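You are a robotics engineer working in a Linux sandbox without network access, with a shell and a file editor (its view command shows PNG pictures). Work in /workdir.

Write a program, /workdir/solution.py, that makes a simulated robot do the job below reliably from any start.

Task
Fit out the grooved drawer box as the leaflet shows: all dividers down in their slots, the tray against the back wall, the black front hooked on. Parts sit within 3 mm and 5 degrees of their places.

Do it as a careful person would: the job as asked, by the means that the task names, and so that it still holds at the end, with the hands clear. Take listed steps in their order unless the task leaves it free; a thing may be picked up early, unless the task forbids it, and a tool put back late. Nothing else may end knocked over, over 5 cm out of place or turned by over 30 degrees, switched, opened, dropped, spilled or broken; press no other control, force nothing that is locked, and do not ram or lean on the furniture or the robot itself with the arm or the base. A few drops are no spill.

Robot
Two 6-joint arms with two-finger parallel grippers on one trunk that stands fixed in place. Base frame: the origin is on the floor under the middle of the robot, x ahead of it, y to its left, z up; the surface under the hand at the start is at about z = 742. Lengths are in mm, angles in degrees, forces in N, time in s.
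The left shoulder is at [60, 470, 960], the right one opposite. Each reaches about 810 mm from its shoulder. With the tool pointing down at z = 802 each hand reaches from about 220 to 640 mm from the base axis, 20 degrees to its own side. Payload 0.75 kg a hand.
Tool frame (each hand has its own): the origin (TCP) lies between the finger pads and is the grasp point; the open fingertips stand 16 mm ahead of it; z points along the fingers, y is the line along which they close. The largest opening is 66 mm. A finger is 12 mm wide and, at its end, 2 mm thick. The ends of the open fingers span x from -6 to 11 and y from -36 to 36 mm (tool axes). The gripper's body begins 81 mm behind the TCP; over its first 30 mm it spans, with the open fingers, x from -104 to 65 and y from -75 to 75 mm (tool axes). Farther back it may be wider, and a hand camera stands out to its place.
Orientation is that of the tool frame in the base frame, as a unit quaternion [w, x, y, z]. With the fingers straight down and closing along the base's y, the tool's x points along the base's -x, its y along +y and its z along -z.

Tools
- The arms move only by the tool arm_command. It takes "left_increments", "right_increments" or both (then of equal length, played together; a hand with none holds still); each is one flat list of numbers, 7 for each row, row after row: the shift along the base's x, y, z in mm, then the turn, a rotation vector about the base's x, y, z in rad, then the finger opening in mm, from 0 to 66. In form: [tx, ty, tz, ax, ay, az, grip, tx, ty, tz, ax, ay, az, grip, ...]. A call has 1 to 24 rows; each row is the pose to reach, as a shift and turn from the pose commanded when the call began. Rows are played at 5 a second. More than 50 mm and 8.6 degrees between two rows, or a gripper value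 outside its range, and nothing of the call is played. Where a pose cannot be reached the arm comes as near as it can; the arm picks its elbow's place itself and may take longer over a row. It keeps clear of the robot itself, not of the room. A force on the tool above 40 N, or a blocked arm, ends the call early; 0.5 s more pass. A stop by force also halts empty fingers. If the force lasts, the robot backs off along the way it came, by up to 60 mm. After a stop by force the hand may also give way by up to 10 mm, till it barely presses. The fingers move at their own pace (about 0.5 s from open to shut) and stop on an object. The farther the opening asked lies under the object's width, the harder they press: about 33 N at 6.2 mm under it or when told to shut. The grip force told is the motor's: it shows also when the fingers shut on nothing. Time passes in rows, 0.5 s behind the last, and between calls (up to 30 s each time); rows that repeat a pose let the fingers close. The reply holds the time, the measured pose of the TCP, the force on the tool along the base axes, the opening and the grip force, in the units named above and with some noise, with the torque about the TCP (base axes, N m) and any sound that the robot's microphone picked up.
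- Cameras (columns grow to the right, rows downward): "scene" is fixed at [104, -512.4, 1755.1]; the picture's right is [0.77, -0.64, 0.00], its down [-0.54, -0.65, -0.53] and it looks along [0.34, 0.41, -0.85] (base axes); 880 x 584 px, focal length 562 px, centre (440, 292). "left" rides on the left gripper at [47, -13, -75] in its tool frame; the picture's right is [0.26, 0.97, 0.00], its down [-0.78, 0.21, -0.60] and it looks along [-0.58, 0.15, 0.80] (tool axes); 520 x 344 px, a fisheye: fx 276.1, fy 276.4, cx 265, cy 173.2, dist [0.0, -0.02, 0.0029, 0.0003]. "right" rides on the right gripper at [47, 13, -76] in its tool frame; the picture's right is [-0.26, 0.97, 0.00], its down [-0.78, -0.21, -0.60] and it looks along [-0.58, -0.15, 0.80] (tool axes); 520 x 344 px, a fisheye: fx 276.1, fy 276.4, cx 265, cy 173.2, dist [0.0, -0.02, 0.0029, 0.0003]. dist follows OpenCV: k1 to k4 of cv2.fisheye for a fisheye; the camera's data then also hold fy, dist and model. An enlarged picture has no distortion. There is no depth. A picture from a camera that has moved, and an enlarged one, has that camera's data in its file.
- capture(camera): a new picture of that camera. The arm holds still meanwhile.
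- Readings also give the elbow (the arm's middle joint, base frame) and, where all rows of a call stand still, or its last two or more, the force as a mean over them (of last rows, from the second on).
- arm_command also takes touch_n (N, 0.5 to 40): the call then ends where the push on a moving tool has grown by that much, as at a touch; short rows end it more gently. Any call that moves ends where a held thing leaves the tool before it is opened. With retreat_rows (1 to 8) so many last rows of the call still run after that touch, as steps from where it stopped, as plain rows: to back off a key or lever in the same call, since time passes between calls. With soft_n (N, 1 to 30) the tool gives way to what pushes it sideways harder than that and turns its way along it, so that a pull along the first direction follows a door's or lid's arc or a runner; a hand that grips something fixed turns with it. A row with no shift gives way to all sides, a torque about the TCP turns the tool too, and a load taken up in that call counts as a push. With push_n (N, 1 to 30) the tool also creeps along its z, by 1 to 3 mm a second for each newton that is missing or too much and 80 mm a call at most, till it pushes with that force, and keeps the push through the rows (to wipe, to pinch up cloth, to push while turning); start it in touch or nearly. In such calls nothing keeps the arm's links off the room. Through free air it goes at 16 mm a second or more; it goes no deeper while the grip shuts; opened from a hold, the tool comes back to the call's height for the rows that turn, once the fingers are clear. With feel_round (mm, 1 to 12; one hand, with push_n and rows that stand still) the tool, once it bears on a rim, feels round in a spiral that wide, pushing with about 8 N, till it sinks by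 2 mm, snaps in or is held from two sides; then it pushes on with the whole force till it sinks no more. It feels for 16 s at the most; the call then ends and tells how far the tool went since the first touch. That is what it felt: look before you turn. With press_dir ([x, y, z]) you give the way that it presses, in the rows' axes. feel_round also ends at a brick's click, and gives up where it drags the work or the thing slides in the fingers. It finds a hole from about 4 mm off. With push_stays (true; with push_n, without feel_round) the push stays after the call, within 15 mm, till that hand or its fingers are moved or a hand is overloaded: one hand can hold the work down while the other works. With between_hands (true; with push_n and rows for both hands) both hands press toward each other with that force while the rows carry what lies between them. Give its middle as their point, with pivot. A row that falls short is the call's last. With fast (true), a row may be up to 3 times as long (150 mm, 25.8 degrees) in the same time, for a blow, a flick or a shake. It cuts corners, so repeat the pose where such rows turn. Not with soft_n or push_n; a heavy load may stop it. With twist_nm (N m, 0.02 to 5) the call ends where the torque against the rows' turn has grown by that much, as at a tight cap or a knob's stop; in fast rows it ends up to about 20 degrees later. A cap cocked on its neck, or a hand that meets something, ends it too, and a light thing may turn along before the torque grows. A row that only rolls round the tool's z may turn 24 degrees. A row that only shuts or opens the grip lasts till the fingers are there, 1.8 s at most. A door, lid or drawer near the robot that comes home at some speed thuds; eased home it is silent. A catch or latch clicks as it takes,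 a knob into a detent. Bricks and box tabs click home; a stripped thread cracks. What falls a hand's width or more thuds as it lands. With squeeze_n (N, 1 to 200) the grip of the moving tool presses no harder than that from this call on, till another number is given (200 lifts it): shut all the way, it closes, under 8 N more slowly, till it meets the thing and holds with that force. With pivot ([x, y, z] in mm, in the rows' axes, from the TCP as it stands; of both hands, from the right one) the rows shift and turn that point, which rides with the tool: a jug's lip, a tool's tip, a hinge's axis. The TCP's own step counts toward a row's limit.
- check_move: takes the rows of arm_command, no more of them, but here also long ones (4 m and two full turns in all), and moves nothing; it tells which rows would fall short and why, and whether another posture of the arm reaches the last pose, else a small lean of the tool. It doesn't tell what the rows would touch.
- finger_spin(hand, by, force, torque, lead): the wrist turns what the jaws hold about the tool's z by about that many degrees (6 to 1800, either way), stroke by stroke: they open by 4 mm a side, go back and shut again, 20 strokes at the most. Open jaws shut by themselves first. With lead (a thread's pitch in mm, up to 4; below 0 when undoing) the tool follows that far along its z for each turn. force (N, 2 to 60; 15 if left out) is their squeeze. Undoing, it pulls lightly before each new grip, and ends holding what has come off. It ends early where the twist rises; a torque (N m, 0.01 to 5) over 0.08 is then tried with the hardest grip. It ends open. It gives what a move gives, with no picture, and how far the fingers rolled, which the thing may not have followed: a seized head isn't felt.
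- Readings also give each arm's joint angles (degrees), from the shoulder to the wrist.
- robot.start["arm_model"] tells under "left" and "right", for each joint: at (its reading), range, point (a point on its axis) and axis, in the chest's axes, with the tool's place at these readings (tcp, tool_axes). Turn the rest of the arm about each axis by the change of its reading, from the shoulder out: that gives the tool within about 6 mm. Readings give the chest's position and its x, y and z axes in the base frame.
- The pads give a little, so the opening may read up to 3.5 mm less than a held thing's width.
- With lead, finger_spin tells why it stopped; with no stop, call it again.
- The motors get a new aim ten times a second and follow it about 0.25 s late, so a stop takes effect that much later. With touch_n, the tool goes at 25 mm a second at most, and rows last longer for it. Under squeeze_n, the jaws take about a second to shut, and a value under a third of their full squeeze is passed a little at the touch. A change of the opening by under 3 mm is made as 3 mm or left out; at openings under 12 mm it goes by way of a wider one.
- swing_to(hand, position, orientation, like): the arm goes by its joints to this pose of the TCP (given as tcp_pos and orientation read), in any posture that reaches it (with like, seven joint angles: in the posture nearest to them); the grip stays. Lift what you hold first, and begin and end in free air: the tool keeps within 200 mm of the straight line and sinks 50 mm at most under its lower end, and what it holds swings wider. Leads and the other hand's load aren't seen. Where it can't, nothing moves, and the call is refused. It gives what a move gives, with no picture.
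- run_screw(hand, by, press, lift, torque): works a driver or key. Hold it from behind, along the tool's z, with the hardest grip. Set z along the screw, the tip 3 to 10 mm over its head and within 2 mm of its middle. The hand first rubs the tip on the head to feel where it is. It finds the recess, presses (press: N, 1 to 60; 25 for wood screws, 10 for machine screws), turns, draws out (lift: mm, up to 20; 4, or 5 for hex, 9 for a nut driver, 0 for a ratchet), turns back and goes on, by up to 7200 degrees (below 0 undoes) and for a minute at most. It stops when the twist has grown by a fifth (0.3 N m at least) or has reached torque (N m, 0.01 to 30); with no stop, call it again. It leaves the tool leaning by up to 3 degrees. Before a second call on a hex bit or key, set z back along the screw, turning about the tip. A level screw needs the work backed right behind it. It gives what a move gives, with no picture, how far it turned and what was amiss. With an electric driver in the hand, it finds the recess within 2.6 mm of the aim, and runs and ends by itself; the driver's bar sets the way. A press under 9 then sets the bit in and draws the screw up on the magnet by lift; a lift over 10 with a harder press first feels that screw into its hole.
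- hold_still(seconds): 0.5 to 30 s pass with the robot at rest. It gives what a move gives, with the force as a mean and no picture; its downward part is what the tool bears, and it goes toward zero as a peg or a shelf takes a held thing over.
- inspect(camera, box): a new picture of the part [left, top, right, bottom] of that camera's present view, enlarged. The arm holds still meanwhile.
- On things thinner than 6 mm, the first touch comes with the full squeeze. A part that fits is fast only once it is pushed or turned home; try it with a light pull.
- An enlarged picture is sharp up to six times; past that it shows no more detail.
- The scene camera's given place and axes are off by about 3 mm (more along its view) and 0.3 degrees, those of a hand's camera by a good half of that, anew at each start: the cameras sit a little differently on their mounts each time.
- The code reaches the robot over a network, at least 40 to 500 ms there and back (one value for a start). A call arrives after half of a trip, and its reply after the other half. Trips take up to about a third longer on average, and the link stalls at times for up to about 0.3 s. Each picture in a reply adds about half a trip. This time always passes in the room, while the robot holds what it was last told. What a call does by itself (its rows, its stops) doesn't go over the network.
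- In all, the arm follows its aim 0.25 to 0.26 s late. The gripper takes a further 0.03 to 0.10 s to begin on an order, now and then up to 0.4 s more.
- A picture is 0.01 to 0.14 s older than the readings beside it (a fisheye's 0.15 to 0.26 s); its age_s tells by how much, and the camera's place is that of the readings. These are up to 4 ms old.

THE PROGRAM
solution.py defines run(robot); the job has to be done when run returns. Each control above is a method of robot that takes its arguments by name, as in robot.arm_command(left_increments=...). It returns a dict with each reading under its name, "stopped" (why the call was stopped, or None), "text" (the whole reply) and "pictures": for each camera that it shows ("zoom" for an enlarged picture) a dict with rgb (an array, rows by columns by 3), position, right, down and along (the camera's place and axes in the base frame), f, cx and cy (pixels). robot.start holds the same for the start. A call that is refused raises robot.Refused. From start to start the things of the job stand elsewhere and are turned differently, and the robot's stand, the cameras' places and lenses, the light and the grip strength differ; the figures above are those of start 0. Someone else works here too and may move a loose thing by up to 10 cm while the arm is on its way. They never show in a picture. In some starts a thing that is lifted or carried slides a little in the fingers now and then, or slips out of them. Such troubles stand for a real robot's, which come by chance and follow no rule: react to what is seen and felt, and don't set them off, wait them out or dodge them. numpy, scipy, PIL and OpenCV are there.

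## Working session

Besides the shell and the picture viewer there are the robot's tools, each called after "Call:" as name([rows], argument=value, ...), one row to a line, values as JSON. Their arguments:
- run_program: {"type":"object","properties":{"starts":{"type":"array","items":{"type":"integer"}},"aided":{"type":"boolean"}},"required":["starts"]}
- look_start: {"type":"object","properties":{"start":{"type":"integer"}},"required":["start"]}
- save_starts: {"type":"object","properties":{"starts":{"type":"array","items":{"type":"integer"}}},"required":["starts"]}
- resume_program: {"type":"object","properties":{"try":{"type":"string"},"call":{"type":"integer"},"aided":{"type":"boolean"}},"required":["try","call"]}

Start 0 reads:
clock: 0.0
left_tcp_pos: [263.0, 120.3, 1070.9]
left_orientation: [-0.004, 0.002, 1.0, 0.007]
left_ft_force: [0.6, -0.4, 0.0]
left_ft_torque: [0.04, -0.03, -0.01]
left_opening: 66.0
left_grip_force: 0.0
left_joint angles: [59.8, 9.6, 0.0, 75.7, 0.1, 95.7, 59.6]
left_elbow: [115.0, 376.0, 1246.1]
right_tcp_pos: [341.0, -86.6, 974.0]
right_orientation: [-0.003, -0.002, 1.0, -0.007]
right_ft_force: [-0.5, 0.0, -0.1]
right_ft_torque: [0.02, -0.04, -0.03]
right_opening: 66.0
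right_grip_force: 0.1
right_joint angles: [53.8, 25.0, 0.0, 71.3, -0.1, 84.7, 53.6]
right_elbow: [167.1, -323.9, 1206.9]
chest position: [0.0, -0.1, 960.3]
chest axes: [[1.0, 0.0, 0.0], [0.0, 1.0, 0.0], [0.0, 0.0, 1.0]]
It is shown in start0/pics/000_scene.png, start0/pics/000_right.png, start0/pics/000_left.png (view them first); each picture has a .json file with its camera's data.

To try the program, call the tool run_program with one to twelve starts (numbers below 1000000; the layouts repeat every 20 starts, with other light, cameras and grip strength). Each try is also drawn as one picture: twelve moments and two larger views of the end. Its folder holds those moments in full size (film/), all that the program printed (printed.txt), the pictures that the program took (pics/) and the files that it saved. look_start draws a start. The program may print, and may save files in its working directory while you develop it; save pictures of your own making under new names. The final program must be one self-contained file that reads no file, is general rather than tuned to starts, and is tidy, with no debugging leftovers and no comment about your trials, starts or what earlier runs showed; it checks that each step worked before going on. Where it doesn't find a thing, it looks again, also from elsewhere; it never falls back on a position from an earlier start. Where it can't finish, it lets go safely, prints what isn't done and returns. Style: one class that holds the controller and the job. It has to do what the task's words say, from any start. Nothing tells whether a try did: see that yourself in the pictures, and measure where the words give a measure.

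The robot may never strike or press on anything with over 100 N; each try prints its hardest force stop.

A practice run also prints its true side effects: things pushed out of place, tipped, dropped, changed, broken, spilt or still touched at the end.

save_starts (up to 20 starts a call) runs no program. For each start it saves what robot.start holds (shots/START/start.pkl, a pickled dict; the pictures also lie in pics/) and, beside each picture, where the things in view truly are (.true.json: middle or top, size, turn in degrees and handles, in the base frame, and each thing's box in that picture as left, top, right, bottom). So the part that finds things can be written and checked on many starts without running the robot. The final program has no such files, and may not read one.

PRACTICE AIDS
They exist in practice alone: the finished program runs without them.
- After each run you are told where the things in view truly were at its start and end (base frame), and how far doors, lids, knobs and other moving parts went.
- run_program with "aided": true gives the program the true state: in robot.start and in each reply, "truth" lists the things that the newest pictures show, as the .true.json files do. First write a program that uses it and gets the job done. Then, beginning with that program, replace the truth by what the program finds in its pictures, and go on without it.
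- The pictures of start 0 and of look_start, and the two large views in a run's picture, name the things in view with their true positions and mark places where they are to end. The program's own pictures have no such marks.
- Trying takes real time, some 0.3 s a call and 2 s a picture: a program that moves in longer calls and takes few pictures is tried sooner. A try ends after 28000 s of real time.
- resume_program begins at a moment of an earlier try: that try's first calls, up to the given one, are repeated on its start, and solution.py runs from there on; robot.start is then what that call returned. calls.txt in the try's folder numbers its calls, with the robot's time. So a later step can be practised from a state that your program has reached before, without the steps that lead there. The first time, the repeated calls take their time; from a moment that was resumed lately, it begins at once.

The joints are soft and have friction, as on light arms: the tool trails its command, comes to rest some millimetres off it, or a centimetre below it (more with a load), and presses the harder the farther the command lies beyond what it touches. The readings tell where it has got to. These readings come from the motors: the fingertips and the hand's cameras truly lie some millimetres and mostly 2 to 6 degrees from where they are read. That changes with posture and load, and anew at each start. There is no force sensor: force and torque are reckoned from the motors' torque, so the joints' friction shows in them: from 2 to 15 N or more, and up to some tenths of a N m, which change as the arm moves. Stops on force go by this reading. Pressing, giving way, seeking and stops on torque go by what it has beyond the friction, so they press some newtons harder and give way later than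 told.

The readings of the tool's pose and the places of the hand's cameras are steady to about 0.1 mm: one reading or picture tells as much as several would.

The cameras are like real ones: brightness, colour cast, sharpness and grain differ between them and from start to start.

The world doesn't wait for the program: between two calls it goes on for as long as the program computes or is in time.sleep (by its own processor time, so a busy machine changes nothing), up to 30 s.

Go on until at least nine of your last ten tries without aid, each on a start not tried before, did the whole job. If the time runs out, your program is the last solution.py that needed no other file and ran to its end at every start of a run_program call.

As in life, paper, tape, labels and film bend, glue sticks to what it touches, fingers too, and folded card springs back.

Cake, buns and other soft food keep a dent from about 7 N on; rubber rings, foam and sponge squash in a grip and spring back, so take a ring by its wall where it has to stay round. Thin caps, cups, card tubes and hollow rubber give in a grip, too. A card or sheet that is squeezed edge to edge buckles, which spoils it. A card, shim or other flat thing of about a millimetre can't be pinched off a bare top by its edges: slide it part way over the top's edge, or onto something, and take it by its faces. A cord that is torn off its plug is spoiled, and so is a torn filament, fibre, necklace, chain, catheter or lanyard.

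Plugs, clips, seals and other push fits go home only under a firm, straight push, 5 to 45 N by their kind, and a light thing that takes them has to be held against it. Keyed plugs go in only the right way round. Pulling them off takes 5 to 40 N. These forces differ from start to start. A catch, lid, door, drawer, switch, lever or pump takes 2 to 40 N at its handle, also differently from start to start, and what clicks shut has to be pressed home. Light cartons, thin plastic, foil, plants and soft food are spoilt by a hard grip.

```bash
cd /workdir; ls -laR . | head -50; for f in start0/pics/*.json; do echo $f; cat $f; echo; done; nproc; free -g; python3 -c "import cv2, numpy, scipy; print(cv2.__version__, numpy.__version__, scipy.__version__)"
```

```text
.:
total 16
drwxr-xr-x  4 agent agent 4096 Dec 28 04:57 .
drwxr-xr-x 22 root  root  4096 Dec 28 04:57 ..
drwxr-xr-x  2 agent agent 4096 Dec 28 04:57 pics
drwxr-xr-x  3 agent agent 4096 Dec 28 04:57 start0

./pics:
total 8
drwxr-xr-x 2 agent agent 4096 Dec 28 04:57 .
drwxr-xr-x 4 agent agent 4096 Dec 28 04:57 ..

./start0:
total 12
drwxr-xr-x 3 agent agent 4096 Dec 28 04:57 .
drwxr-xr-x 4 agent agent 4096 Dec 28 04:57 ..
drwxr-xr-x 2 agent agent 4096 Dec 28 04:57 pics

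./start0/pics:
total 1360
drwxr-xr-x 2 agent agent   4096 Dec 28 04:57 .
drwxr-xr-x 3 agent agent   4096 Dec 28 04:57 ..
-rw-r--r-- 1 agent agent    265 Jan  1  1970 000_left.json
-rw-r--r-- 1 agent agent 271954 Jan  1  1970 000_left.png
-rw-r--r-- 1 agent agent    267 Jan  1  1970 000_right.json
-rw-r--r-- 1 agent agent 255383 Jan  1  1970 000_right.png
-rw-r--r-- 1 agent agent    196 Jan  1  1970 000_scene.json
-rw-r--r-- 1 agent agent 835844 Jan  1  1970 000_scene.png
start0/pics/000_left.json
{"position": [216.2, 106.9, 1146.8], "right": [-0.253, 0.9673, 0.0154], "down": [0.781, 0.1948, 0.5932], "along": [0.5709, 0.1621, -0.8049], "f": 276.1, "cx": 265.0, "cy": 173.2, "fy": 276.4, "dist": [0.0, -0.02, 0.0029, 0.0003], "model": "fisheye", "age_s": 0.208}
start0/pics/000_right.json
{"position": [294.9, -73.1, 1049.8], "right": [0.2527, 0.9674, -0.0161], "down": [0.7805, -0.194, 0.5944], "along": [0.5718, -0.1628, -0.804], "f": 276.1, "cx": 265.0, "cy": 173.2, "fy": 276.4, "dist": [0.0, -0.02, 0.0029, 0.0003], "model": "fisheye", "age_s": 0.163}
start0/pics/000_scene.json
{"position": [104.0, -512.4, 1755.1], "right": [0.7666, -0.6421, 0.0], "down": [-0.5433, -0.6487, -0.533], "along": [0.3422, 0.4086, -0.8461], "f": 561.9, "cx": 440.0, "cy": 292.0, "age_s": 0.083}
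2
               total        used        free      shared  buff/cache   available
Mem:               3           0           3           0           0           3
Swap:              0           0           0
4.12.0 2.3.5 1.16.1
```

View /workdir/start0/pics/000_scene.png

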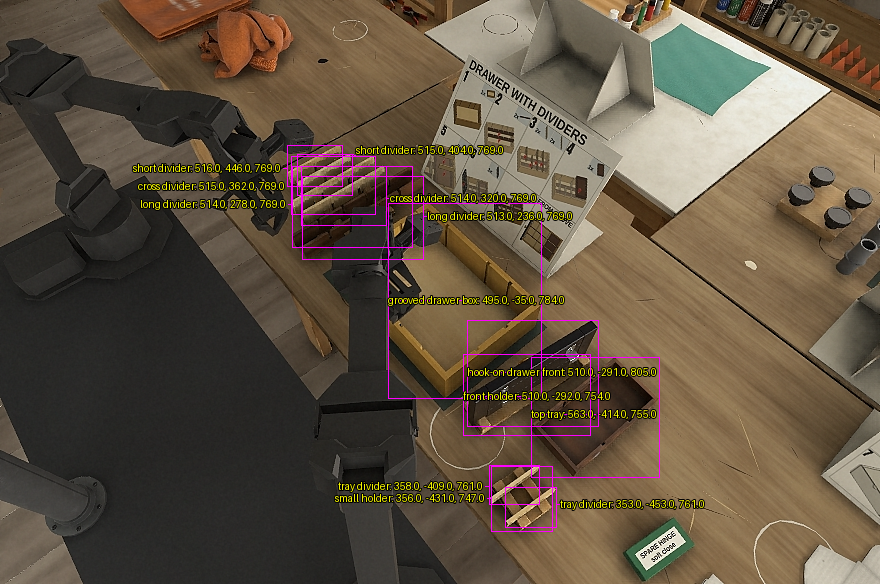

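View /workdir/start0/pics/000_right.png

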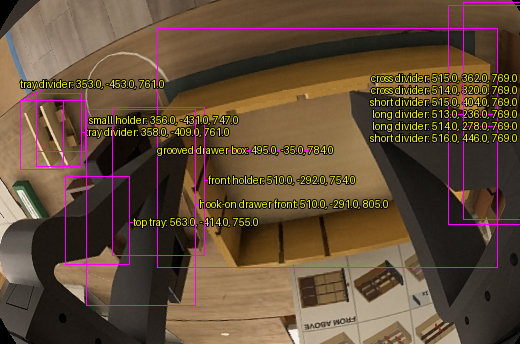

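View /workdir/start0/pics/000_left.png

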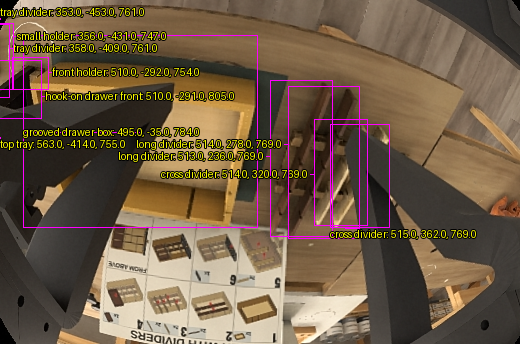

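Call:
save_starts(starts=[0,1,2,3,4,5,6,7,8,9,10,11,12,13,14,15,16,17,18,19])

```text
shots/0: start.pkl, pics/000_scene.true.json, pics/000_right.true.json, pics/000_left.true.json
shots/1: start.pkl, pics/000_scene.true.json, pics/000_right.true.json, pics/000_left.true.json
shots/2: start.pkl, pics/000_scene.true.json, pics/000_right.true.json, pics/000_left.true.json
shots/3: start.pkl, pics/000_scene.true.json, pics/000_right.true.json, pics/000_left.true.json
shots/4: start.pkl, pics/000_scene.true.json, pics/000_right.true.json, pics/000_left.true.json
shots/5: start.pkl, pics/000_scene.true.json, pics/000_right.true.json, pics/000_left.true.json
shots/6: start.pkl, pics/000_scene.true.json, pics/000_right.true.json, pics/000_left.true.json
shots/7: start.pkl, pics/000_scene.true.json, pics/000_right.true.json, pics/000_left.true.json
shots/8: start.pkl, pics/000_scene.true.json, pics/000_right.true.json, pics/000_left.true.json
shots/9: start.pkl, pics/000_scene.true.json, pics/000_right.true.json, pics/000_left.true.json
shots/10: start.pkl, pics/000_scene.true.json, pics/000_right.true.json, pics/000_left.true.json
shots/11: start.pkl, pics/000_scene.true.json, pics/000_right.true.json, pics/000_left.true.json
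shots/12: start.pkl, pics/000_scene.true.json, pics/000_right.true.json, pics/000_left.true.json
shots/13: start.pkl, pics/000_scene.true.json, pics/000_right.true.json, pics/000_left.true.json
shots/14: start.pkl, pics/000_scene.true.json, pics/000_right.true.json, pics/000_left.true.json
shots/15: start.pkl, pics/000_scene.true.json, pics/000_right.true.json, pics/000_left.true.json
shots/16: start.pkl, pics/000_scene.true.json, pics/000_right.true.json, pics/000_left.true.json
shots/17: start.pkl, pics/000_scene.true.json, pics/000_right.true.json, pics/000_left.true.json
shots/18: start.pkl, pics/000_scene.true.json, pics/000_right.true.json, pics/000_left.true.json
shots/19: start.pkl, pics/000_scene.true.json, pics/000_right.true.json, pics/000_left.true.json
```

```bash
cd /workdir; ls -R shots/0; cat shots/0/pics/000_scene.true.json; echo; python3 -c "
import pickle
d=pickle.load(open('shots/0/start.pkl','rb'))
for k,v in d.items():
    if k=='pictures':
        for c,p in v.items(): print(c,{a:(b if a!='rgb' else b.shape) for a,b in p.items()})
    else: print(k,':',v)
"
```

```text
shots/0:
pics
start.pkl

shots/0/pics:
000_left.json
000_left.png
000_left.true.json
000_right.json
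000_right.png
000_right.true.json
000_scene.json
000_scene.png
000_scene.true.json
{"time_s": 0.0, "things": [{"name": "grooved drawer box", "centre": [495.0, -35.0, 784.0], "size": [344.0, 244.0, 85.0], "yaw": -90.0, "tilt": 0, "foot_top_z": [742.0, 827.0], "box": [388, 203, 541, 398]}, {"name": "long divider", "centre": [513.0, 236.0, 769.0], "size": [328.0, 6.0, 42.0], "yaw": -1.0, "tilt": 0, "foot_top_z": [748.0, 790.0], "box": [302, 176, 423, 259]}, {"name": "cross divider", "centre": [514.0, 320.0, 769.0], "size": [228.0, 6.0, 42.0], "yaw": -1.0, "tilt": 0, "foot_top_z": [748.0, 790.0], "box": [301, 166, 386, 225]}, {"name": "short divider", "centre": [515.0, 404.0, 769.0], "size": [147.0, 6.0, 42.0], "yaw": -1.0, "tilt": 0, "foot_top_z": [748.0, 790.0], "box": [297, 154, 352, 195]}, {"name": "long divider", "centre": [514.0, 278.0, 769.0], "size": [328.0, 6.0, 42.0], "yaw": -1.0, "tilt": 0, "foot_top_z": [748.0, 790.0], "box": [292, 166, 412, 247]}, {"name": "cross divider", "centre": [515.0, 362.0, 769.0], "size": [228.0, 6.0, 42.0], "yaw": -1.0, "tilt": 0, "foot_top_z": [748.0, 790.0], "box": [291, 156, 375, 214]}, {"name": "short divider", "centre": [516.0, 446.0, 769.0], "size": [147.0, 6.0, 42.0], "yaw": -1.0, "tilt": 0, "foot_top_z": [748.0, 790.0], "box": [287, 145, 342, 186]}, {"name": "top tray", "centre": [563.0, -414.0, 755.0], "size": [110.0, 217.0, 30.0], "yaw": -92.0, "tilt": 0, "foot_top_z": [740.0, 770.0], "box": [531, 357, 659, 477]}, {"name": "tray divider", "centre": [358.0, -409.0, 761.0], "size": [101.0, 6.0, 26.0], "yaw": -7.0, "tilt": 0, "foot_top_z": [748.0, 774.0], "box": [489, 465, 539, 504]}, {"name": "tray divider", "centre": [353.0, -453.0, 761.0], "size": [101.0, 6.0, 26.0], "yaw": -7.0, "tilt": 0, "foot_top_z": [748.0, 774.0], "box":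 [505, 487, 556, 527]}, {"name": "hook-on drawer front", "centre": [510.0, -291.0, 805.0], "size": [53.0, 270.0, 115.0], "yaw": -98.0, "tilt": 0, "foot_top_z": [748.0, 863.0], "box": [467, 320, 598, 426]}, {"name": "front holder", "centre": [510.0, -292.0, 754.0], "size": [60.0, 260.0, 28.0], "yaw": -98.0, "tilt": 0, "foot_top_z": [740.0, 768.0], "box": [463, 354, 590, 435]}, {"name": "small holder", "centre": [356.0, -431.0, 747.0], "size": [84.0, 68.0, 15.0], "yaw": -97.0, "tilt": 0, "foot_top_z": [740.0, 755.0], "box": [491, 466, 552, 531]}]}
stopped : None
text : clock: 0.0
left_tcp_pos: [263.0, 120.3, 1070.9]
left_orientation: [-0.004, 0.002, 1.0, 0.007]
left_ft_force: [0.6, -0.4, 0.0]
left_ft_torque: [0.04, -0.03, -0.01]
left_opening: 66.0
left_grip_force: 0.0
left_joint angles: [59.8, 9.6, 0.0, 75.7, 0.1, 95.7, 59.6]
left_elbow: [115.0, 376.0, 1246.1]
right_tcp_pos: [341.0, -86.6, 974.0]
right_orientation: [-0.003, -0.002, 1.0, -0.007]
right_ft_force: [-0.5, 0.0, -0.1]
right_ft_torque: [0.02, -0.04, -0.03]
right_opening: 66.0
right_grip_force: 0.1
right_joint angles: [53.8, 25.0, 0.0, 71.3, -0.1, 84.7, 53.6]
right_elbow: [167.1, -323.9, 1206.9]
chest position: [0.0, -0.1, 960.3]
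chest axes: [[1.0, 0.0, 0.0], [0.0, 1.0, 0.0], [0.0, 0.0, 1.0]]
clock : 0.0
left_tcp_pos : [263.0, 120.3, 1070.9]
left_orientation : [-0.004, 0.002, 1.0, 0.007]
left_ft_force : [0.6, -0.4, 0.0]
left_ft_torque : [0.04, -0.03, -0.01]
left_opening : 66.0
left_grip_force : 0.0
left_joint angles : [59.8, 9.6, 0.0, 75.7, 0.1, 95.7, 59.6]
left_elbow : [115.0, 376.0, 1246.1]
right_tcp_pos : [341.0, -86.6, 974.0]
right_orientation : [-0.003, -0.002, 1.0, -0.007]
right_ft_force : [-0.5, 0.0, -0.1]
right_ft_torque : [0.02, -0.04, -0.03]
right_opening : 66.0
right_grip_force : 0.1
right_joint angles : [53.8, 25.0, 0.0, 71.3, -0.1, 84.7, 53.6]
right_elbow : [167.1, -323.9, 1206.9]
chest position : [0.0, -0.1, 960.3]
chest axes : [[1.0, 0.0, 0.0], [0.0, 1.0, 0.0], [0.0, 0.0, 1.0]]
scene {'position': array([ 104. , -512.4, 1755.1]), 'right': array([ 0.7666, -0.6421,  0.    ]), 'down': array([-0.5433, -0.6487, -0.533 ]), 'along': array([ 0.3422,  0.4086, -0.8461]), 'f': 561.9, 'cx': 440.0, 'cy': 292.0, 'age_s': 0.083, 'rgb': (584, 880, 3)}
right {'position': array([ 294.9,  -73.1, 1049.8]), 'right': array([ 0.2527,  0.9674, -0.0161]), 'down': array([ 0.7805, -0.194 ,  0.5944]), 'along': array([ 0.5718, -0.1628, -0.804 ]), 'f': 276.1, 'cx': 265.0, 'cy': 173.2, 'fy': 276.4, 'dist': array([ 0.    , -0.02  ,  0.0029,  0.0003]), 'model': 'fisheye', 'age_s': 0.163, 'rgb': (344, 520, 3)}
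left {'position': array([ 216.2,  106.9, 1146.8]), 'right': array([-0.253 ,  0.9673,  0.0154]), 'down': array([0.781 , 0.1948, 0.5932]), 'along': array([ 0.5709,  0.1621, -0.8049]), 'f': 276.1, 'cx': 265.0, 'cy': 173.2, 'fy': 276.4, 'dist': array([ 0.    , -0.02  ,  0.0029,  0.0003]), 'model': 'fisheye', 'age_s': 0.208, 'rgb': (344, 520, 3)}
arm_model : {'left': {'at': [59.84, 9.58, 0.0, 75.69, 0.06, 95.68, 59.62], 'range': [[-175.0, 175.0], [-104.0, 70.0], [0.0, 0.0], [2.0, 178.0], [-175.0, 175.0], [-105.0, 126.0], [-175.0, 175.0]], 'point': [[60.0, 470.0, -48.0], [60.0, 470.0, 0.0], [60.0, 470.0, 0.0], [114.6, 376.1, 285.9], [214.7, 203.7, 302.4], [264.8, 117.5, 310.7], [263.8, 119.0, 205.9]], 'axis': [[0.0, 0.0, -1.0], [0.8647, 0.5024, 0.0], [0.0, 0.0, 0.0], [0.8647, 0.5024, 0.0], [-0.5006, 0.8617, -0.0825], [0.8647, 0.5023, -0.0011], [0.0093, -0.0138, 0.9999]], 'slides': [False, False, False, False, False, False, False], 'tcp': [263.0, 120.3, 110.9], 'tool_axes': [[-1.0, 0.0032, 0.0085], [0.0033, 0.9999, 0.0138], [-0.0085, 0.0138, -0.9999]]}, 'right': {'at': [53.82, 24.97, 0.0, 71.34, -0.1, 84.66, 53.59], 'range': [[-175.0, 175.0], [-104.0, 70.0], [0.0, 0.0], [2.0, 178.0], [-175.0, 175.0], [-105.0, 126.0], [-175.0, 175.0]], 'point': [[60.0, -470.0, -48.1], [60.0, -470.0, 0.0], [60.0, -470.0, 0.0], [166.6, -324.2, 246.8], [284.0, -163.8, 224.8], [342.7, -83.5, 213.8], [341.8, -85.1, 109.1]], 'axis': [[0.0, 0.0, 1.0], [-0.8071, 0.5904, 0.0], [0.0, 0.0, 0.0], [-0.8071, 0.5904, 0.0], [0.5868, 0.8023, -0.1099], [-0.8073, 0.5902, -0.0018], [-0.0086, -0.0147, -0.9999]], 'slides': [False, False, False, False, False, False, False], 'tcp': [341.0, -86.5, 14.1], 'tool_axes': [[-1.0, -0.0034, 0.0078], [-0.0035, 0.9999, -0.0147], [-0.0078, -0.0147, -0.9999]]}}
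```

View /workdir/shots/0/pics/000_scene.png

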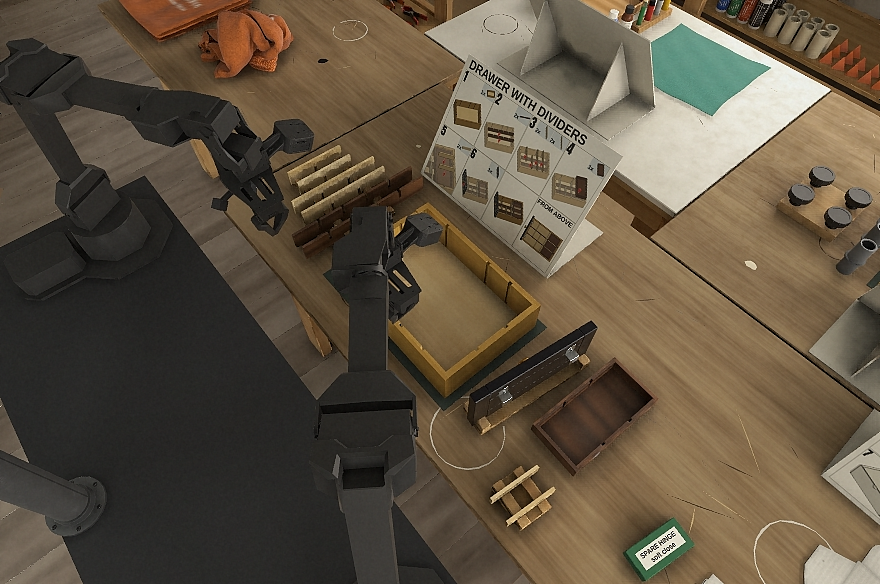

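```bash
cd /workdir; python3 -c "
import json,pickle
for s in range(20):
    t=json.load(open(f'shots/{s}/pics/000_scene.true.json'))
    d=pickle.load(open(f'shots/{s}/start.pkl','rb'))
    print('---',s,d['pictures']['scene']['position'],d['pictures']['scene']['f'],d['chest position'],d['left_tcp_pos'],d['right_tcp_pos'], d['arm_model']['left']['point'][1])
    for th in t['things']:
        if th['name'] in('front holder','small holder'): continue
        print('  ',th['name'][:12],[int(x) for x in th['centre']],[int(x) for x in th['size']],th['yaw'],end=';')
    print()
" | cut -c1-900
mkdir -p work; python3 -c "
from PIL import Image
for k in range(5):
    im=Image.new('RGB',(1760,1168))
    for i in range(4):
        im.paste(Image.open(f'shots/{k*4+i}/pics/000_scene.png'),((i%2)*880,(i//2)*584))
    im.save(f'work/m{k}.png')
"
```

```text
--- 0 [ 104.  -512.4 1755.1] 561.9 [0.0, -0.1, 960.3] [263.0, 120.3, 1070.9] [341.0, -86.6, 974.0] [60.0, 470.0, 0.0]
   grooved draw [495, -35, 784] [344, 244, 85] -90.0;   long divider [513, 236, 769] [328, 6, 42] -1.0;   cross divide [514, 320, 769] [228, 6, 42] -1.0;   short divide [515, 404, 769] [147, 6, 42] -1.0;   long divider [514, 278, 769] [328, 6, 42] -1.0;   cross divide [515, 362, 769] [228, 6, 42] -1.0;   short divide [516, 446, 769] [147, 6, 42] -1.0;   top tray [563, -414, 755] [110, 217, 30] -92.0;   tray divider [358, -409, 761] [101, 6, 26] -7.0;   tray divider [353, -453, 761] [101, 6, 26] -7.0;   hook-on draw [510, -291, 805] [53, 270, 115] -98.0;
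--- 1 [ -383.7 -1196.1  1931.4] 802.3 [0.1, 0.1, 960.0] [432.8, 296.4, 1024.6] [285.3, -43.0, 1050.5] [60.0, 470.0, 0.0]
   grooved draw [489, 36, 784] [344, 244, 85] 65.0;   long divider [482, 292, 769] [328, 6, 42] -10.0;   cross divide [497, 374, 769] [228, 6, 42] -10.0;   short divide [513, 457, 769] [147, 6, 42] -10.0;   long divider [490, 333, 769] [328, 6, 42] -10.0;   cross divide [505, 415, 769] [228, 6, 42] -10.0;   short divide [520, 498, 769] [147, 6, 42] -10.0;   top tray [581, -396, 755] [110, 217, 30] -80.0;   tray divider [393, -329, 761] [101, 6, 26] -13.0;   tray divider [384, -372, 761] [101, 6, 26] -13.0;   hook-on draw [444, -248, 805] [53, 270, 115] -88.0;   divider hold [501, 395, 751] [250, 136, 22] -100.0;
--- 2 [ 187.  -937.7 1460.8] 679.0 [0.1, -0.1, 960.1] [323.2, 141.9, 1010.5] [316.0, -157.8, 1046.8] [60.0, 470.0, 0.0]
   grooved draw [559, -80, 784] [344, 244, 85] -76.0;   long divider [527, 211, 769] [328, 6, 42] -15.0;   cross divide [549, 292, 769] [228, 6, 42] -15.0;   short divide [571, 373, 769] [147, 6, 42] -15.0;   long divider [538, 252, 769] [328, 6, 42] -15.0;   cross divide [560, 333, 769] [228, 6, 42] -15.0;   short divide [582, 414, 769] [147, 6, 42] -15.0;   top tray [640, -491, 755] [110, 217, 30] -112.0;   tray divider [429, -440, 761] [101, 6, 26] 22.0;   tray divider [445, -481, 761] [101, 6, 26] 22.0;   hook-on draw [479, -335, 805] [53, 270, 115] -84.0;   divider hold [554, 312, 751] [250, 136, 22] -105.0;
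--- 3 [ 165.1 -709.2 1576.5] 599.7 [-0.1, 0.0, 959.8] [446.7, 276.6, 997.2] [280.4, -64.4, 1056.1] [60.0, 470.0, 0.0]
   grooved draw [491, -2, 784] [344, 244, 85] -173.0;   long divider [493, 236, 769] [328, 6, 42] 9.0;   cross divide [481, 320, 769] [228, 6, 42] 9.0;   short divide [468, 403, 769] [147, 6, 42] 9.0;   long divider [487, 278, 769] [328, 6, 42] 9.0;   cross divide [474, 361, 769] [228, 6, 42] 9.0;   short divide [462, 444, 769] [147, 6, 42] 9.0;   top tray [558, -384, 755] [110, 217, 30] -93.0;   tray divider [354, -406, 761] [101, 6, 26] -6.0;   tray divider [349, -450, 761] [101, 6, 26] -6.0;   hook-on draw [457, -274, 805] [53, 270, 115] -90.0;   divider hold [477, 340, 751] [250, 136, 22] -81.0;
--- 4 [-107.4 -586.7 1606.3] 697.9 [-0.0, 0.2, 960.0] [308.6, 172.0, 1072.7] [346.7, -62.0, 975.0] [60.0, 470.0, 0.0]
   grooved draw [506, 45, 784] [344, 244, 85] 170.0;   long divider [477, 249, 769] [328, 6, 42] -9.0;   cross divide [490, 331, 769] [228, 6, 42] -9.0;   short divide [504, 414, 769] [147, 6, 42] -9.0;   long divider [483, 290, 769] [328, 6, 42] -9.0;   cross divide [497, 373, 769] [228, 6, 42] -9.0;   short divide [511, 456, 769] [147, 6, 42] -9.0;   top tray [554, -450, 755] [110, 217, 30] -84.0;   tray divider [348, -388, 761] [101, 6, 26] 1.0;   tray divider [348, -432, 761] [101, 6, 26] 1.0;   hook-on draw [485, -306, 805] [53, 270, 115] -89.0;   divider hold [494, 352, 751] [250, 136, 22] -99.0;
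--- 5 [-473.4  964.9 2097. ] 802.3 [-0.1, -0.1, 960.0] [399.0, 234.6, 1025.4] [328.3, -128.0, 999.7] [60.0, 470.0, 0.0]
   grooved draw [437, -45, 784] [344, 244, 85] -177.0;   long divider [514, 208, 769] [328, 6, 42] 2.0;   cross divide [511, 292, 769] [228, 6, 42] 2.0;   short divide [508, 376, 769] [147, 6, 42] 2.0;   long divider [513, 250, 769] [328, 6, 42] 2.0;   cross divide [509, 334, 769] [228, 6, 42] 2.0;   short divide [506, 418, 769] [147, 6, 42] 2.0;   top tray [529, -500, 755] [110, 217, 30] -76.0;   tray divider [336, -422, 761] [101, 6, 26] -31.0;   tray divider [314, -460, 761] [101, 6, 26] -31.0;   hook-on draw [548, -338, 805] [53, 270, 115] -96.0;   divider hold [510, 313, 751] [250, 136, 22] -88.0;
--- 6 [ -13.2 -763.7 2010.6] 778.3 [0.1, -0.0, 959.9] [400.9, 248.1, 1002.2] [320.5, -148.5, 1019.0] [60.0, 470.0, 0.0]
   grooved draw [495, -35, 784] [344, 244, 85] -90.0;   long divider [542, 225, 769] [328, 6, 42] -2.0;   cross divide [544, 309, 769] [228, 6, 42] -2.0;   short divide [546, 393, 769] [147, 6, 42] -2.0;   long divider [543, 267, 769] [328, 6, 42] -2.0;   cross divide [545, 351, 769] [228, 6, 42] -2.0;   short divide [547, 435, 769] [147, 6, 42] -2.0;   top tray [567, -452, 755] [110, 217, 30] -84.0;   tray divider [349, -395, 761] [101, 6, 26] 18.0;   tray divider [363, -437, 761] [101, 6, 26] 18.0;   hook-on draw [498, -303, 805] [53, 270, 115] -92.0;   divider hold [545, 330, 751] [250, 136, 22] -92.0;
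--- 7 [-175.1 -937.6 1852.9] 802.3 [-0.0, -0.1, 959.9] [388.5, 151.2, 975.6] [305.3, -177.7, 1087.1] [60.0, 470.0, 0.0]
   grooved draw [446, -140, 784] [344, 244, 85] -177.0;   long divider [468, 214, 769] [328, 6, 42] 1.0;   cross divide [466, 298, 769] [228, 6, 42] 1.0;   short divide [465, 382, 769] [147, 6, 42] 1.0;   long divider [467, 256, 769] [328, 6, 42] 1.0;   cross divide [465, 340, 769] [228, 6, 42] 1.0;   short divide [464, 424, 769] [147, 6, 42] 1.0;   top tray [567, -466, 755] [110, 217, 30] -98.0;   tray divider [337, -469, 761] [101, 6, 26] -18.0;   tray divider [324, -511, 761] [101, 6, 26] -18.0;   hook-on draw [492, -345, 805] [53, 270, 115] -91.0;   divider hold [466, 319, 751] [250, 136, 22] -89.0;
--- 8 [  73.5 -790.8 1549.3] 730.2 [0.0, -0.1, 959.9] [316.6, 157.8, 1050.0] [274.8, -87.4, 1067.9] [60.0, 470.0, 0.0]
   grooved draw [496, -34, 784] [344, 244, 85] 63.0;   long divider [460, 256, 769] [328, 6, 42] -11.0;   cross divide [476, 339, 769] [228, 6, 42] -11.0;   short divide [493, 421, 769] [147, 6, 42] -11.0;   long divider [468, 297, 769] [328, 6, 42] -11.0;   cross divide [484, 380, 769] [228, 6, 42] -11.0;   short divide [501, 462, 769] [147, 6, 42] -11.0;   top tray [647, -432, 755] [110, 217, 30] -98.0;   tray divider [380, -354, 761] [101, 6, 26] 24.0;   tray divider [397, -394, 761] [101, 6, 26] 24.0;   hook-on draw [593, -294, 805] [53, 270, 115] -90.0;   divider hold [480, 359, 751] [250, 136, 22] -101.0;
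--- 9 [ -451.2 -1174.8  2063.8] 802.3 [0.0, 0.3, 959.9] [259.3, 127.3, 1092.1] [342.6, -79.1, 973.9] [60.0, 470.0, 0.0]
   grooved draw [445, -35, 784] [344, 244, 85] -90.0;   long divider [508, 235, 769] [328, 6, 42] -6.0;   cross divide [518, 319, 769] [228, 6, 42] -6.0;   short divide [527, 402, 769] [147, 6, 42] -6.0;   long divider [513, 277, 769] [328, 6, 42] -6.0;   cross divide [523, 361, 769] [228, 6, 42] -6.0;   short divide [532, 444, 769] [147, 6, 42] -6.0;   top tray [538, -448, 755] [110, 217, 30] -113.0;   tray divider [323, -362, 761] [101, 6, 26] 3.0;   tray divider [325, -406, 761] [101, 6, 26] 3.0;   hook-on draw [432, -273, 805] [53, 270, 115] -92.0;   drawer leafl [709, -90, 873] [420, 193, 265] -90.0;
--- 10 [ -31.  -719.9 2019.8] 802.3 [-0.0, -0.2, 960.1] [340.7, 242.0, 1019.0] [337.3, -100.9, 975.6] [60.0, 470.0, 0.0]
   grooved draw [446, 59, 784] [344, 244, 85] 5.0;   long divider [420, 253, 769] [328, 6, 42] 5.0;   cross divide [414, 337, 769] [228, 6, 42] 5.0;   short divide [407, 421, 769] [147, 6, 42] 5.0;   long divider [417, 295, 769] [328, 6, 42] 5.0;   cross divide [410, 379, 769] [228, 6, 42] 5.0;   short divide [404, 463, 769] [147, 6, 42] 5.0;   top tray [557, -409, 755] [110, 217, 30] -87.0;   tray divider [378, -387, 761] [101, 6, 26] -20.0;   tray divider [363, -429, 761] [101, 6, 26] -20.0;   hook-on draw [408, -283, 805] [53, 270, 115] -93.0;   divider hold [412, 358, 751] [250, 136, 22] -85.0;   drawer leafl [749, -54, 873] [420, 193, 265] -89.0;
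--- 11 [  93.8 -897.5 1604. ] 664.6 [0.2, -0.1, 959.8] [273.9, 91.3, 1057.5] [257.8, -130.6, 1105.8] [60.0, 470.0, 0.0]
   grooved draw [476, -121, 784] [344, 244, 85] -86.0;   long divider [447, 155, 769] [328, 6, 42] 14.0;   cross divide [427, 236, 769] [228, 6, 42] 14.0;   short divide [407, 318, 769] [147, 6, 42] 14.0;   long divider [437, 195, 769] [328, 6, 42] 14.0;   cross divide [417, 277, 769] [228, 6, 42] 14.0;   short divide [397, 358, 769] [147, 6, 42] 14.0;   top tray [540, -530, 755] [110, 217, 30] -108.0;   tray divider [299, -539, 761] [101, 6, 26] 36.0;   tray divider [325, -574, 761] [101, 6, 26] 36.0;   hook-on draw [442, -386, 805] [53, 270, 115] -88.0;   divider hold [422, 257, 751] [250, 136, 22] -76.0;
--- 12 [  24.6 -731.9 1977.7] 793.3 [-0.1, 0.0, 960.1] [415.5, 347.7, 1071.2] [346.2, -64.1, 999.9] [60.0, 470.0, 0.0]
   grooved draw [550, 35, 784] [344, 244, 85] 60.0;   long divider [572, 319, 769] [328, 6, 42] 5.0;   cross divide [565, 403, 769] [228, 6, 42] 5.0;   short divide [558, 486, 769] [147, 6, 42] 5.0;   long divider [568, 361, 769] [328, 6, 42] 5.0;   cross divide [562, 445, 769] [228, 6, 42] 5.0;   short divide [555, 528, 769] [147, 6, 42] 5.0;   top tray [593, -394, 755] [110, 217, 30] -91.0;   tray divider [405, -358, 761] [101, 6, 26] 3.0;   tray divider [408, -402, 761] [101, 6, 26] 3.0;   hook-on draw [489, -236, 805] [53, 270, 115] -88.0;   divider hold [563, 424, 751] [250, 136, 22] -85.0;
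--- 13 [ 274.  -593.4 1759.7] 552.5 [0.1, 0.0, 960.1] [348.3, 312.3, 1080.3] [351.1, -29.1, 974.4] [60.0, 470.0, 0.0]
   grooved draw [507, 81, 784] [344, 244, 85] -168.0;   long divider [570, 315, 769] [328, 6, 42] -7.0;   cross divide [580, 398, 769] [228, 6, 42] -7.0;   short divide [591, 482, 769] [147, 6, 42] -7.0;   long divider [575, 357, 769] [328, 6, 42] -7.0;   cross divide [586, 440, 769] [228, 6, 42] -7.0;   short divide [596, 523, 769] [147, 6, 42] -7.0;   top tray [573, -392, 755] [110, 217, 30] 103.0;   tray divider [363, -326, 761] [101, 6, 26] 14.0;   tray divider [373, -369, 761] [101, 6, 26] 14.0;   hook-on draw [507, -233, 805] [53, 270, 115] -95.0;   divider hold [583, 419, 751] [250, 136, 22] -97.0;
--- 14 [-178.5  560.6 2059.1] 802.3 [0.0, -0.1, 960.1] [335.6, 108.1, 1017.5] [386.3, -155.4, 975.7] [60.0, 470.0, 0.0]
   grooved draw [447, -89, 784] [344, 244, 85] 3.0;   long divider [421, 214, 769] [328, 6, 42] -7.0;   cross divide [431, 297, 769] [228, 6, 42] -7.0;   short divide [441, 381, 769] [147, 6, 42] -7.0;   long divider [426, 255, 769] [328, 6, 42] -7.0;   cross divide [436, 339, 769] [228, 6, 42] -7.0;   short divide [446, 422, 769] [147, 6, 42] -7.0;   top tray [562, -474, 755] [110, 217, 30] -91.0;   tray divider [329, -460, 761] [101, 6, 26] -23.0;   tray divider [312, -500, 761] [101, 6, 26] -23.0;   hook-on draw [405, -334, 805] [53, 270, 115] -84.0;   divider hold [433, 318, 751] [250, 136, 22] -97.0;   drawer leafl [754, -174, 873] [420, 193, 265] -89.0;
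--- 15 [ -77.3  715.3 1724.2] 642.4 [-0.0, 0.0, 959.9] [345.6, 693.3, 1027.1] [424.7, -258.2, 1020.0] [60.0, 470.0, 0.0]
   grooved draw [517, -114, 784] [344, 244, 85] -175.0;   long divider [577, 162, 769] [328, 6, 42] -4.0;   cross divide [583, 246, 769] [228, 6, 42] -4.0;   short divide [589, 330, 769] [147, 6, 42] -4.0;   long divider [580, 204, 769] [328, 6, 42] -4.0;   cross divide [586, 288, 769] [228, 6, 42] -4.0;   short divide [591, 372, 769] [147, 6, 42] -4.0;   top tray [635, -517, 755] [110, 217, 30] -94.0;   tray divider [432, -526, 761] [101, 6, 26] -29.0;   tray divider [410, -564, 761] [101, 6, 26] -29.0;   hook-on draw [484, -386, 805] [53, 270, 115] -93.0;
--- 16 [ -57.7 -749.  2001.9] 770.6 [-0.0, -0.1, 960.0] [389.0, 276.8, 1023.9] [335.3, -108.6, 998.8] [60.0, 470.0, 0.0]
   grooved draw [495, 11, 784] [344, 244, 85] 170.0;   long divider [497, 261, 769] [328, 6, 42] -7.0;   cross divide [507, 344, 769] [228, 6, 42] -7.0;   short divide [518, 428, 769] [147, 6, 42] -7.0;   long divider [502, 303, 769] [328, 6, 42] -7.0;   cross divide [513, 386, 769] [228, 6, 42] -7.0;   short divide [523, 469, 769] [147, 6, 42] -7.0;   top tray [625, -431, 755] [110, 217, 30] -95.0;   tray divider [409, -417, 761] [101, 6, 26] 33.0;   tray divider [433, -454, 761] [101, 6, 26] 33.0;   hook-on draw [429, -294, 805] [53, 270, 115] -92.0;   divider hold [510, 365, 751] [250, 136, 22] -97.0;
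--- 17 [-354.8 -913.9 1711.6] 802.3 [0.0, -0.1, 959.9] [322.0, 144.0, 1045.7] [333.3, -114.5, 1044.5] [60.0, 470.0, 0.0]
   grooved draw [459, -69, 784] [344, 244, 85] -55.0;   long divider [491, 196, 769] [328, 6, 42] -7.0;   cross divide [501, 279, 769] [228, 6, 42] -7.0;   short divide [510, 363, 769] [147, 6, 42] -7.0;   long divider [496, 238, 769] [328, 6, 42] -7.0;   cross divide [505, 321, 769] [228, 6, 42] -7.0;   short divide [515, 404, 769] [147, 6, 42] -7.0;   top tray [529, -480, 755] [110, 217, 30] -87.0;   tray divider [324, -442, 761] [101, 6, 26] -16.0;   tray divider [312, -484, 761] [101, 6, 26] -16.0;   hook-on draw [437, -357, 805] [53, 270, 115] -90.0;   divider hold [503, 300, 751] [250, 136, 22] -97.0;
--- 18 [-209.   996.3 1602.1] 802.3 [-0.0, -0.1, 959.8] [323.6, 140.6, 996.2] [334.3, -110.8, 976.0] [60.0, 470.0, 0.0]
   grooved draw [448, -3, 784] [344, 244, 85] -173.0;   long divider [453, 217, 769] [328, 6, 42] -3.0;   cross divide [457, 300, 769] [228, 6, 42] -3.0;   short divide [461, 384, 769] [147, 6, 42] -3.0;   long divider [455, 259, 769] [328, 6, 42] -3.0;   cross divide [459, 342, 769] [228, 6, 42] -3.0;   short divide [463, 426, 769] [147, 6, 42] -3.0;   top tray [510, -485, 755] [110, 217, 30] -86.0;   tray divider [322, -435, 761] [101, 6, 26] -21.0;   tray divider [306, -476, 761] [101, 6, 26] -21.0;   hook-on draw [495, -341, 805] [53, 270, 115] -83.0;   divider hold [458, 321, 751] [250, 136, 22] -93.0;
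--- 19 [ -282.3 -1200.   2063.7] 802.3 [0.0, -0.2, 960.0] [435.9, 324.9, 1014.2] [340.3, -92.6, 1040.9] [60.0, 470.0, 0.0]
   grooved draw [502, 31, 784] [344, 244, 85] 177.0;   long divider [471, 259, 769] [328, 6, 42] 8.0;   cross divide [459, 343, 769] [228, 6, 42] 8.0;   short divide [447, 426, 769] [147, 6, 42] 8.0;   long divider [465, 301, 769] [328, 6, 42] 8.0;   cross divide [453, 384, 769] [228, 6, 42] 8.0;   short divide [441, 467, 769] [147, 6, 42] 8.0;   top tray [570, -455, 755] [110, 217, 30] -97.0;   tray divider [377, -410, 761] [101, 6, 26] -9.0;   tray divider [370, -453, 761] [101, 6, 26] -9.0;   hook-on draw [494, -305, 805] [53, 270, 115] -91.0;   divider hold [456, 363, 751] [250, 136, 22] -82.0;
```

View /workdir/work/m0.png

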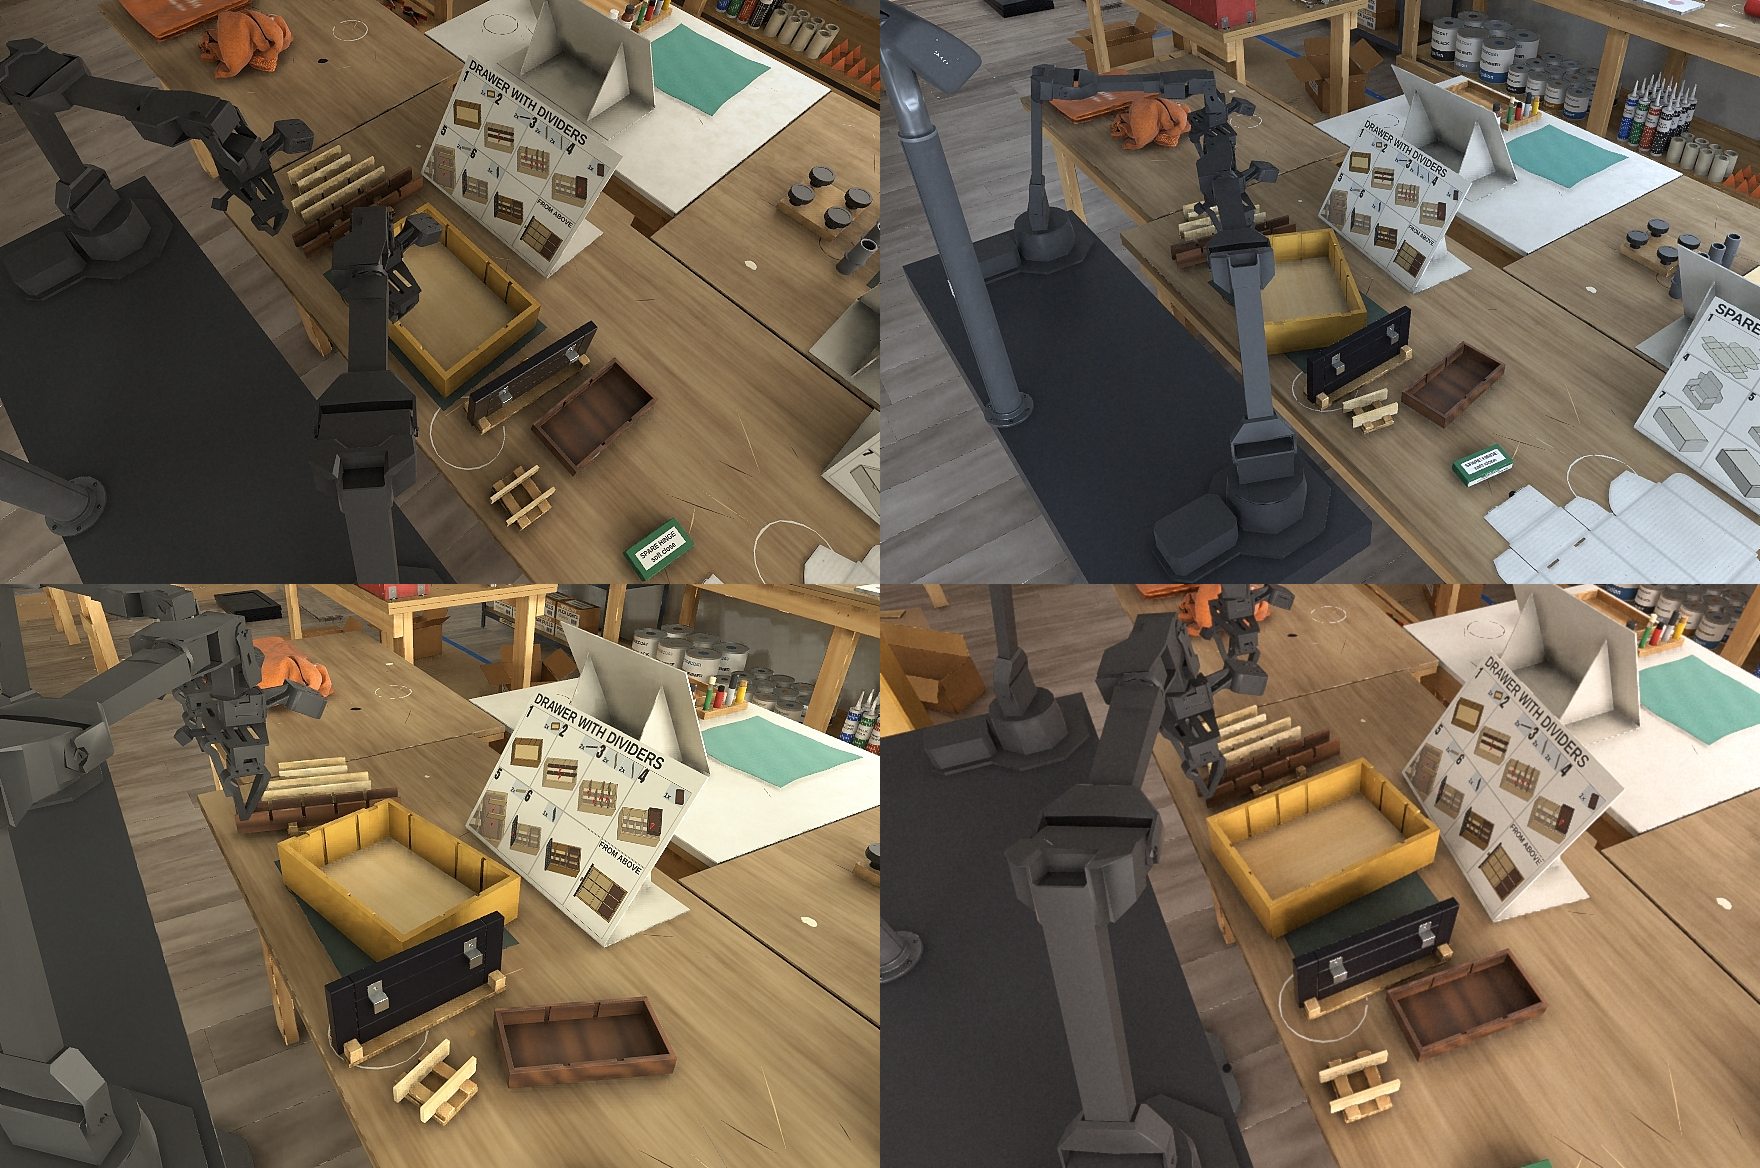

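```bash
cd /workdir; cat > solution.py <<'EOF'
import numpy as np, pickle
def run(robot):
    print([a for a in dir(robot) if not a.startswith('_')])
    print(robot.start.keys())
    for box in ([500,90,740,370],[510,100,640,240],[590,140,730,280],[465,220,610,320],[540,260,680,370],[270,200,530,400],[320,320,520,490],[485,400,685,510],[380,445,490,550],[225,160,410,260]):
        r=robot.inspect(camera='scene',box=box)
        p=r['pictures']
        print(r['text'], {c:{k:(v if k!='rgb' else v.shape) for k,v in q.items()} for c,q in p.items()})
EOF
```

```text
(no output)
```

Call:
run_program(starts=[2], aided=true)

```text
start 2: the program ran to its end; ended at 1 s after 10 calls; force stops 0; side effects: none; picture: runs/002_start2/film.png
truly, at the start (base frame, mm): grooved drawer box middle [559.0, -80.0, 784.0], turned -76.0 degrees; long divider middle [527.0, 211.0, 769.0], turned -15.0 degrees; cross divider middle [549.0, 292.0, 769.0], turned -15.0 degrees; short divider middle [571.0, 373.0, 769.0], turned -15.0 degrees; long divider middle [538.0, 252.0, 769.0], turned -15.0 degrees; cross divider middle [560.0, 333.0, 769.0], turned -15.0 degrees; short divider middle [582.0, 414.0, 769.0], turned -15.0 degrees; top tray middle [640.0, -491.0, 755.0], turned -112.0 degrees; tray divider middle [429.0, -440.0, 761.0], turned 22.0 degrees; tray divider middle [445.0, -481.0, 761.0], turned 22.0 degrees; hook-on drawer front middle [479.0, -335.0, 805.0], turned -84.0 degrees; front holder middle [479.0, -336.0, 754.0], turned -84.0 degrees; divider holder middle [554.0, 312.0, 751.0], turned -105.0 degrees; small holder middle [437.0, -460.0, 747.0], turned -68.0 degrees
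truly, at the end (base frame, mm): grooved drawer box middle [559.0, -80.0, 784.0], turned -76.0 degrees; long divider middle [527.0, 211.0, 769.0], turned -15.0 degrees; cross divider middle [549.0, 292.0, 769.0], turned -15.0 degrees; short divider middle [571.0, 373.0, 769.0], turned -15.0 degrees; long divider middle [538.0, 252.0, 769.0], turned -15.0 degrees; cross divider middle [560.0, 333.0, 769.0], turned -15.0 degrees; short divider middle [582.0, 414.0, 769.0], turned -15.0 degrees; top tray middle [640.0, -491.0, 755.0], turned -112.0 degrees; tray divider middle [429.0, -440.0, 761.0], turned 22.0 degrees; tray divider middle [445.0, -481.0, 761.0], turned 22.0 degrees; hook-on drawer front middle [479.0, -335.0, 805.0], turned -84.0 degrees; front holder middle [479.0, -336.0, 754.0], turned -84.0 degrees; divider holder middle [554.0, 312.0, 751.0], turned -105.0 degrees; small holder middle [437.0, -460.0, 747.0], turned -68.0 degrees
; it has an f, cx and cy of its own {'zoom': {'position': array([ 187. , -937.7, 1460.8]), 'right': array([ 0.8857, -0.4642,  0.    ]), 'down': array([-0.27  , -0.5152, -0.8134]), 'along': array([ 0.3776,  0.7205, -0.5817]), 'f': 2832.4, 'cx': -477.7, 'cy': 634.1, 'age_s': 0.127, 'rgb': (584, 880, 3)}}
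5.84 times; it has an f, cx and cy of its own {'zoom': {'position': array([ 187. , -937.7, 1460.8]), 'right': array([ 0.8857, -0.4642,  0.    ]), 'down': array([-0.27  , -0.5152, -0.8134]), 'along': array([ 0.3776,  0.7205, -0.5817]), 'f': 3965.4, 'cx': -129.4, 'cy': 420.5, 'age_s': 0.114, 'rgb': (584, 880, 3)}}
5.31 times; it has an f, cx and cy of its own {'zoom': {'position': array([ 187. , -937.7, 1460.8]), 'right': array([ 0.8857, -0.4642,  0.    ]), 'down': array([-0.27  , -0.5152, -0.8134]), 'along': array([ 0.3776,  0.7205, -0.5817]), 'f': 3604.9, 'cx': -462.5, 'cy': 169.9, 'age_s': 0.111, 'rgb': (584, 880, 3)}}
2.92 times; it has an f, cx and cy of its own {'zoom': {'position': array([ 187. , -937.7, 1460.8]), 'right': array([ 0.8857, -0.4642,  0.    ]), 'down': array([-0.27  , -0.5152, -0.8134]), 'along': array([ 0.3776,  0.7205, -0.5817]), 'f': 1982.7, 'cx': 556.8, 'cy': 268.6, 'age_s': 0.142, 'rgb': (584, 880, 3)}}
3.44 times; it has an f, cx and cy of its own {'zoom': {'position': array([ 187. , -937.7, 1460.8]), 'right': array([ 0.8857, -0.4642,  0.    ]), 'down': array([-0.27  , -0.5152, -0.8134]), 'along': array([ 0.3776,  0.7205, -0.5817]), 'f': 2332.6, 'cx': 508.7, 'cy': -96.2, 'age_s': 0.139, 'rgb': (584, 880, 3)}}
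4.40 times; it has an f, cx and cy of its own {'zoom': {'position': array([ 187. , -937.7, 1460.8]), 'right': array([ 0.8857, -0.4642,  0.    ]), 'down': array([-0.27  , -0.5152, -0.8134]), 'along': array([ 0.3776,  0.7205, -0.5817]), 'f': 2987.6, 'cx': -198.0, 'cy': -425.2, 'age_s': 0.126, 'rgb': (584, 880, 3)}}
5.56 times; it has an f, cx and cy of its own {'zoom': {'position': array([ 187. , -937.7, 1460.8]), 'right': array([ 0.8857, -0.4642,  0.    ]), 'down': array([-0.27  , -0.5152, -0.8134]), 'along': array([ 0.3776,  0.7205, -0.5817]), 'f': 3776.6, 'cx': 467.8, 'cy': -851.0, 'age_s': 0.123, 'rgb': (584, 880, 3)}}
4.76 times; it has an f, cx and cy of its own {'zoom': {'position': array([ 187. , -937.7, 1460.8]), 'right': array([ 0.8857, -0.4642,  0.    ]), 'down': array([-0.27  , -0.5152, -0.8134]), 'along': array([ 0.3776,  0.7205, -0.5817]), 'f': 3229.9, 'cx': 1022.7, 'cy': 682.1, 'age_s': 0.11, 'rgb': (584, 880, 3)}}
```

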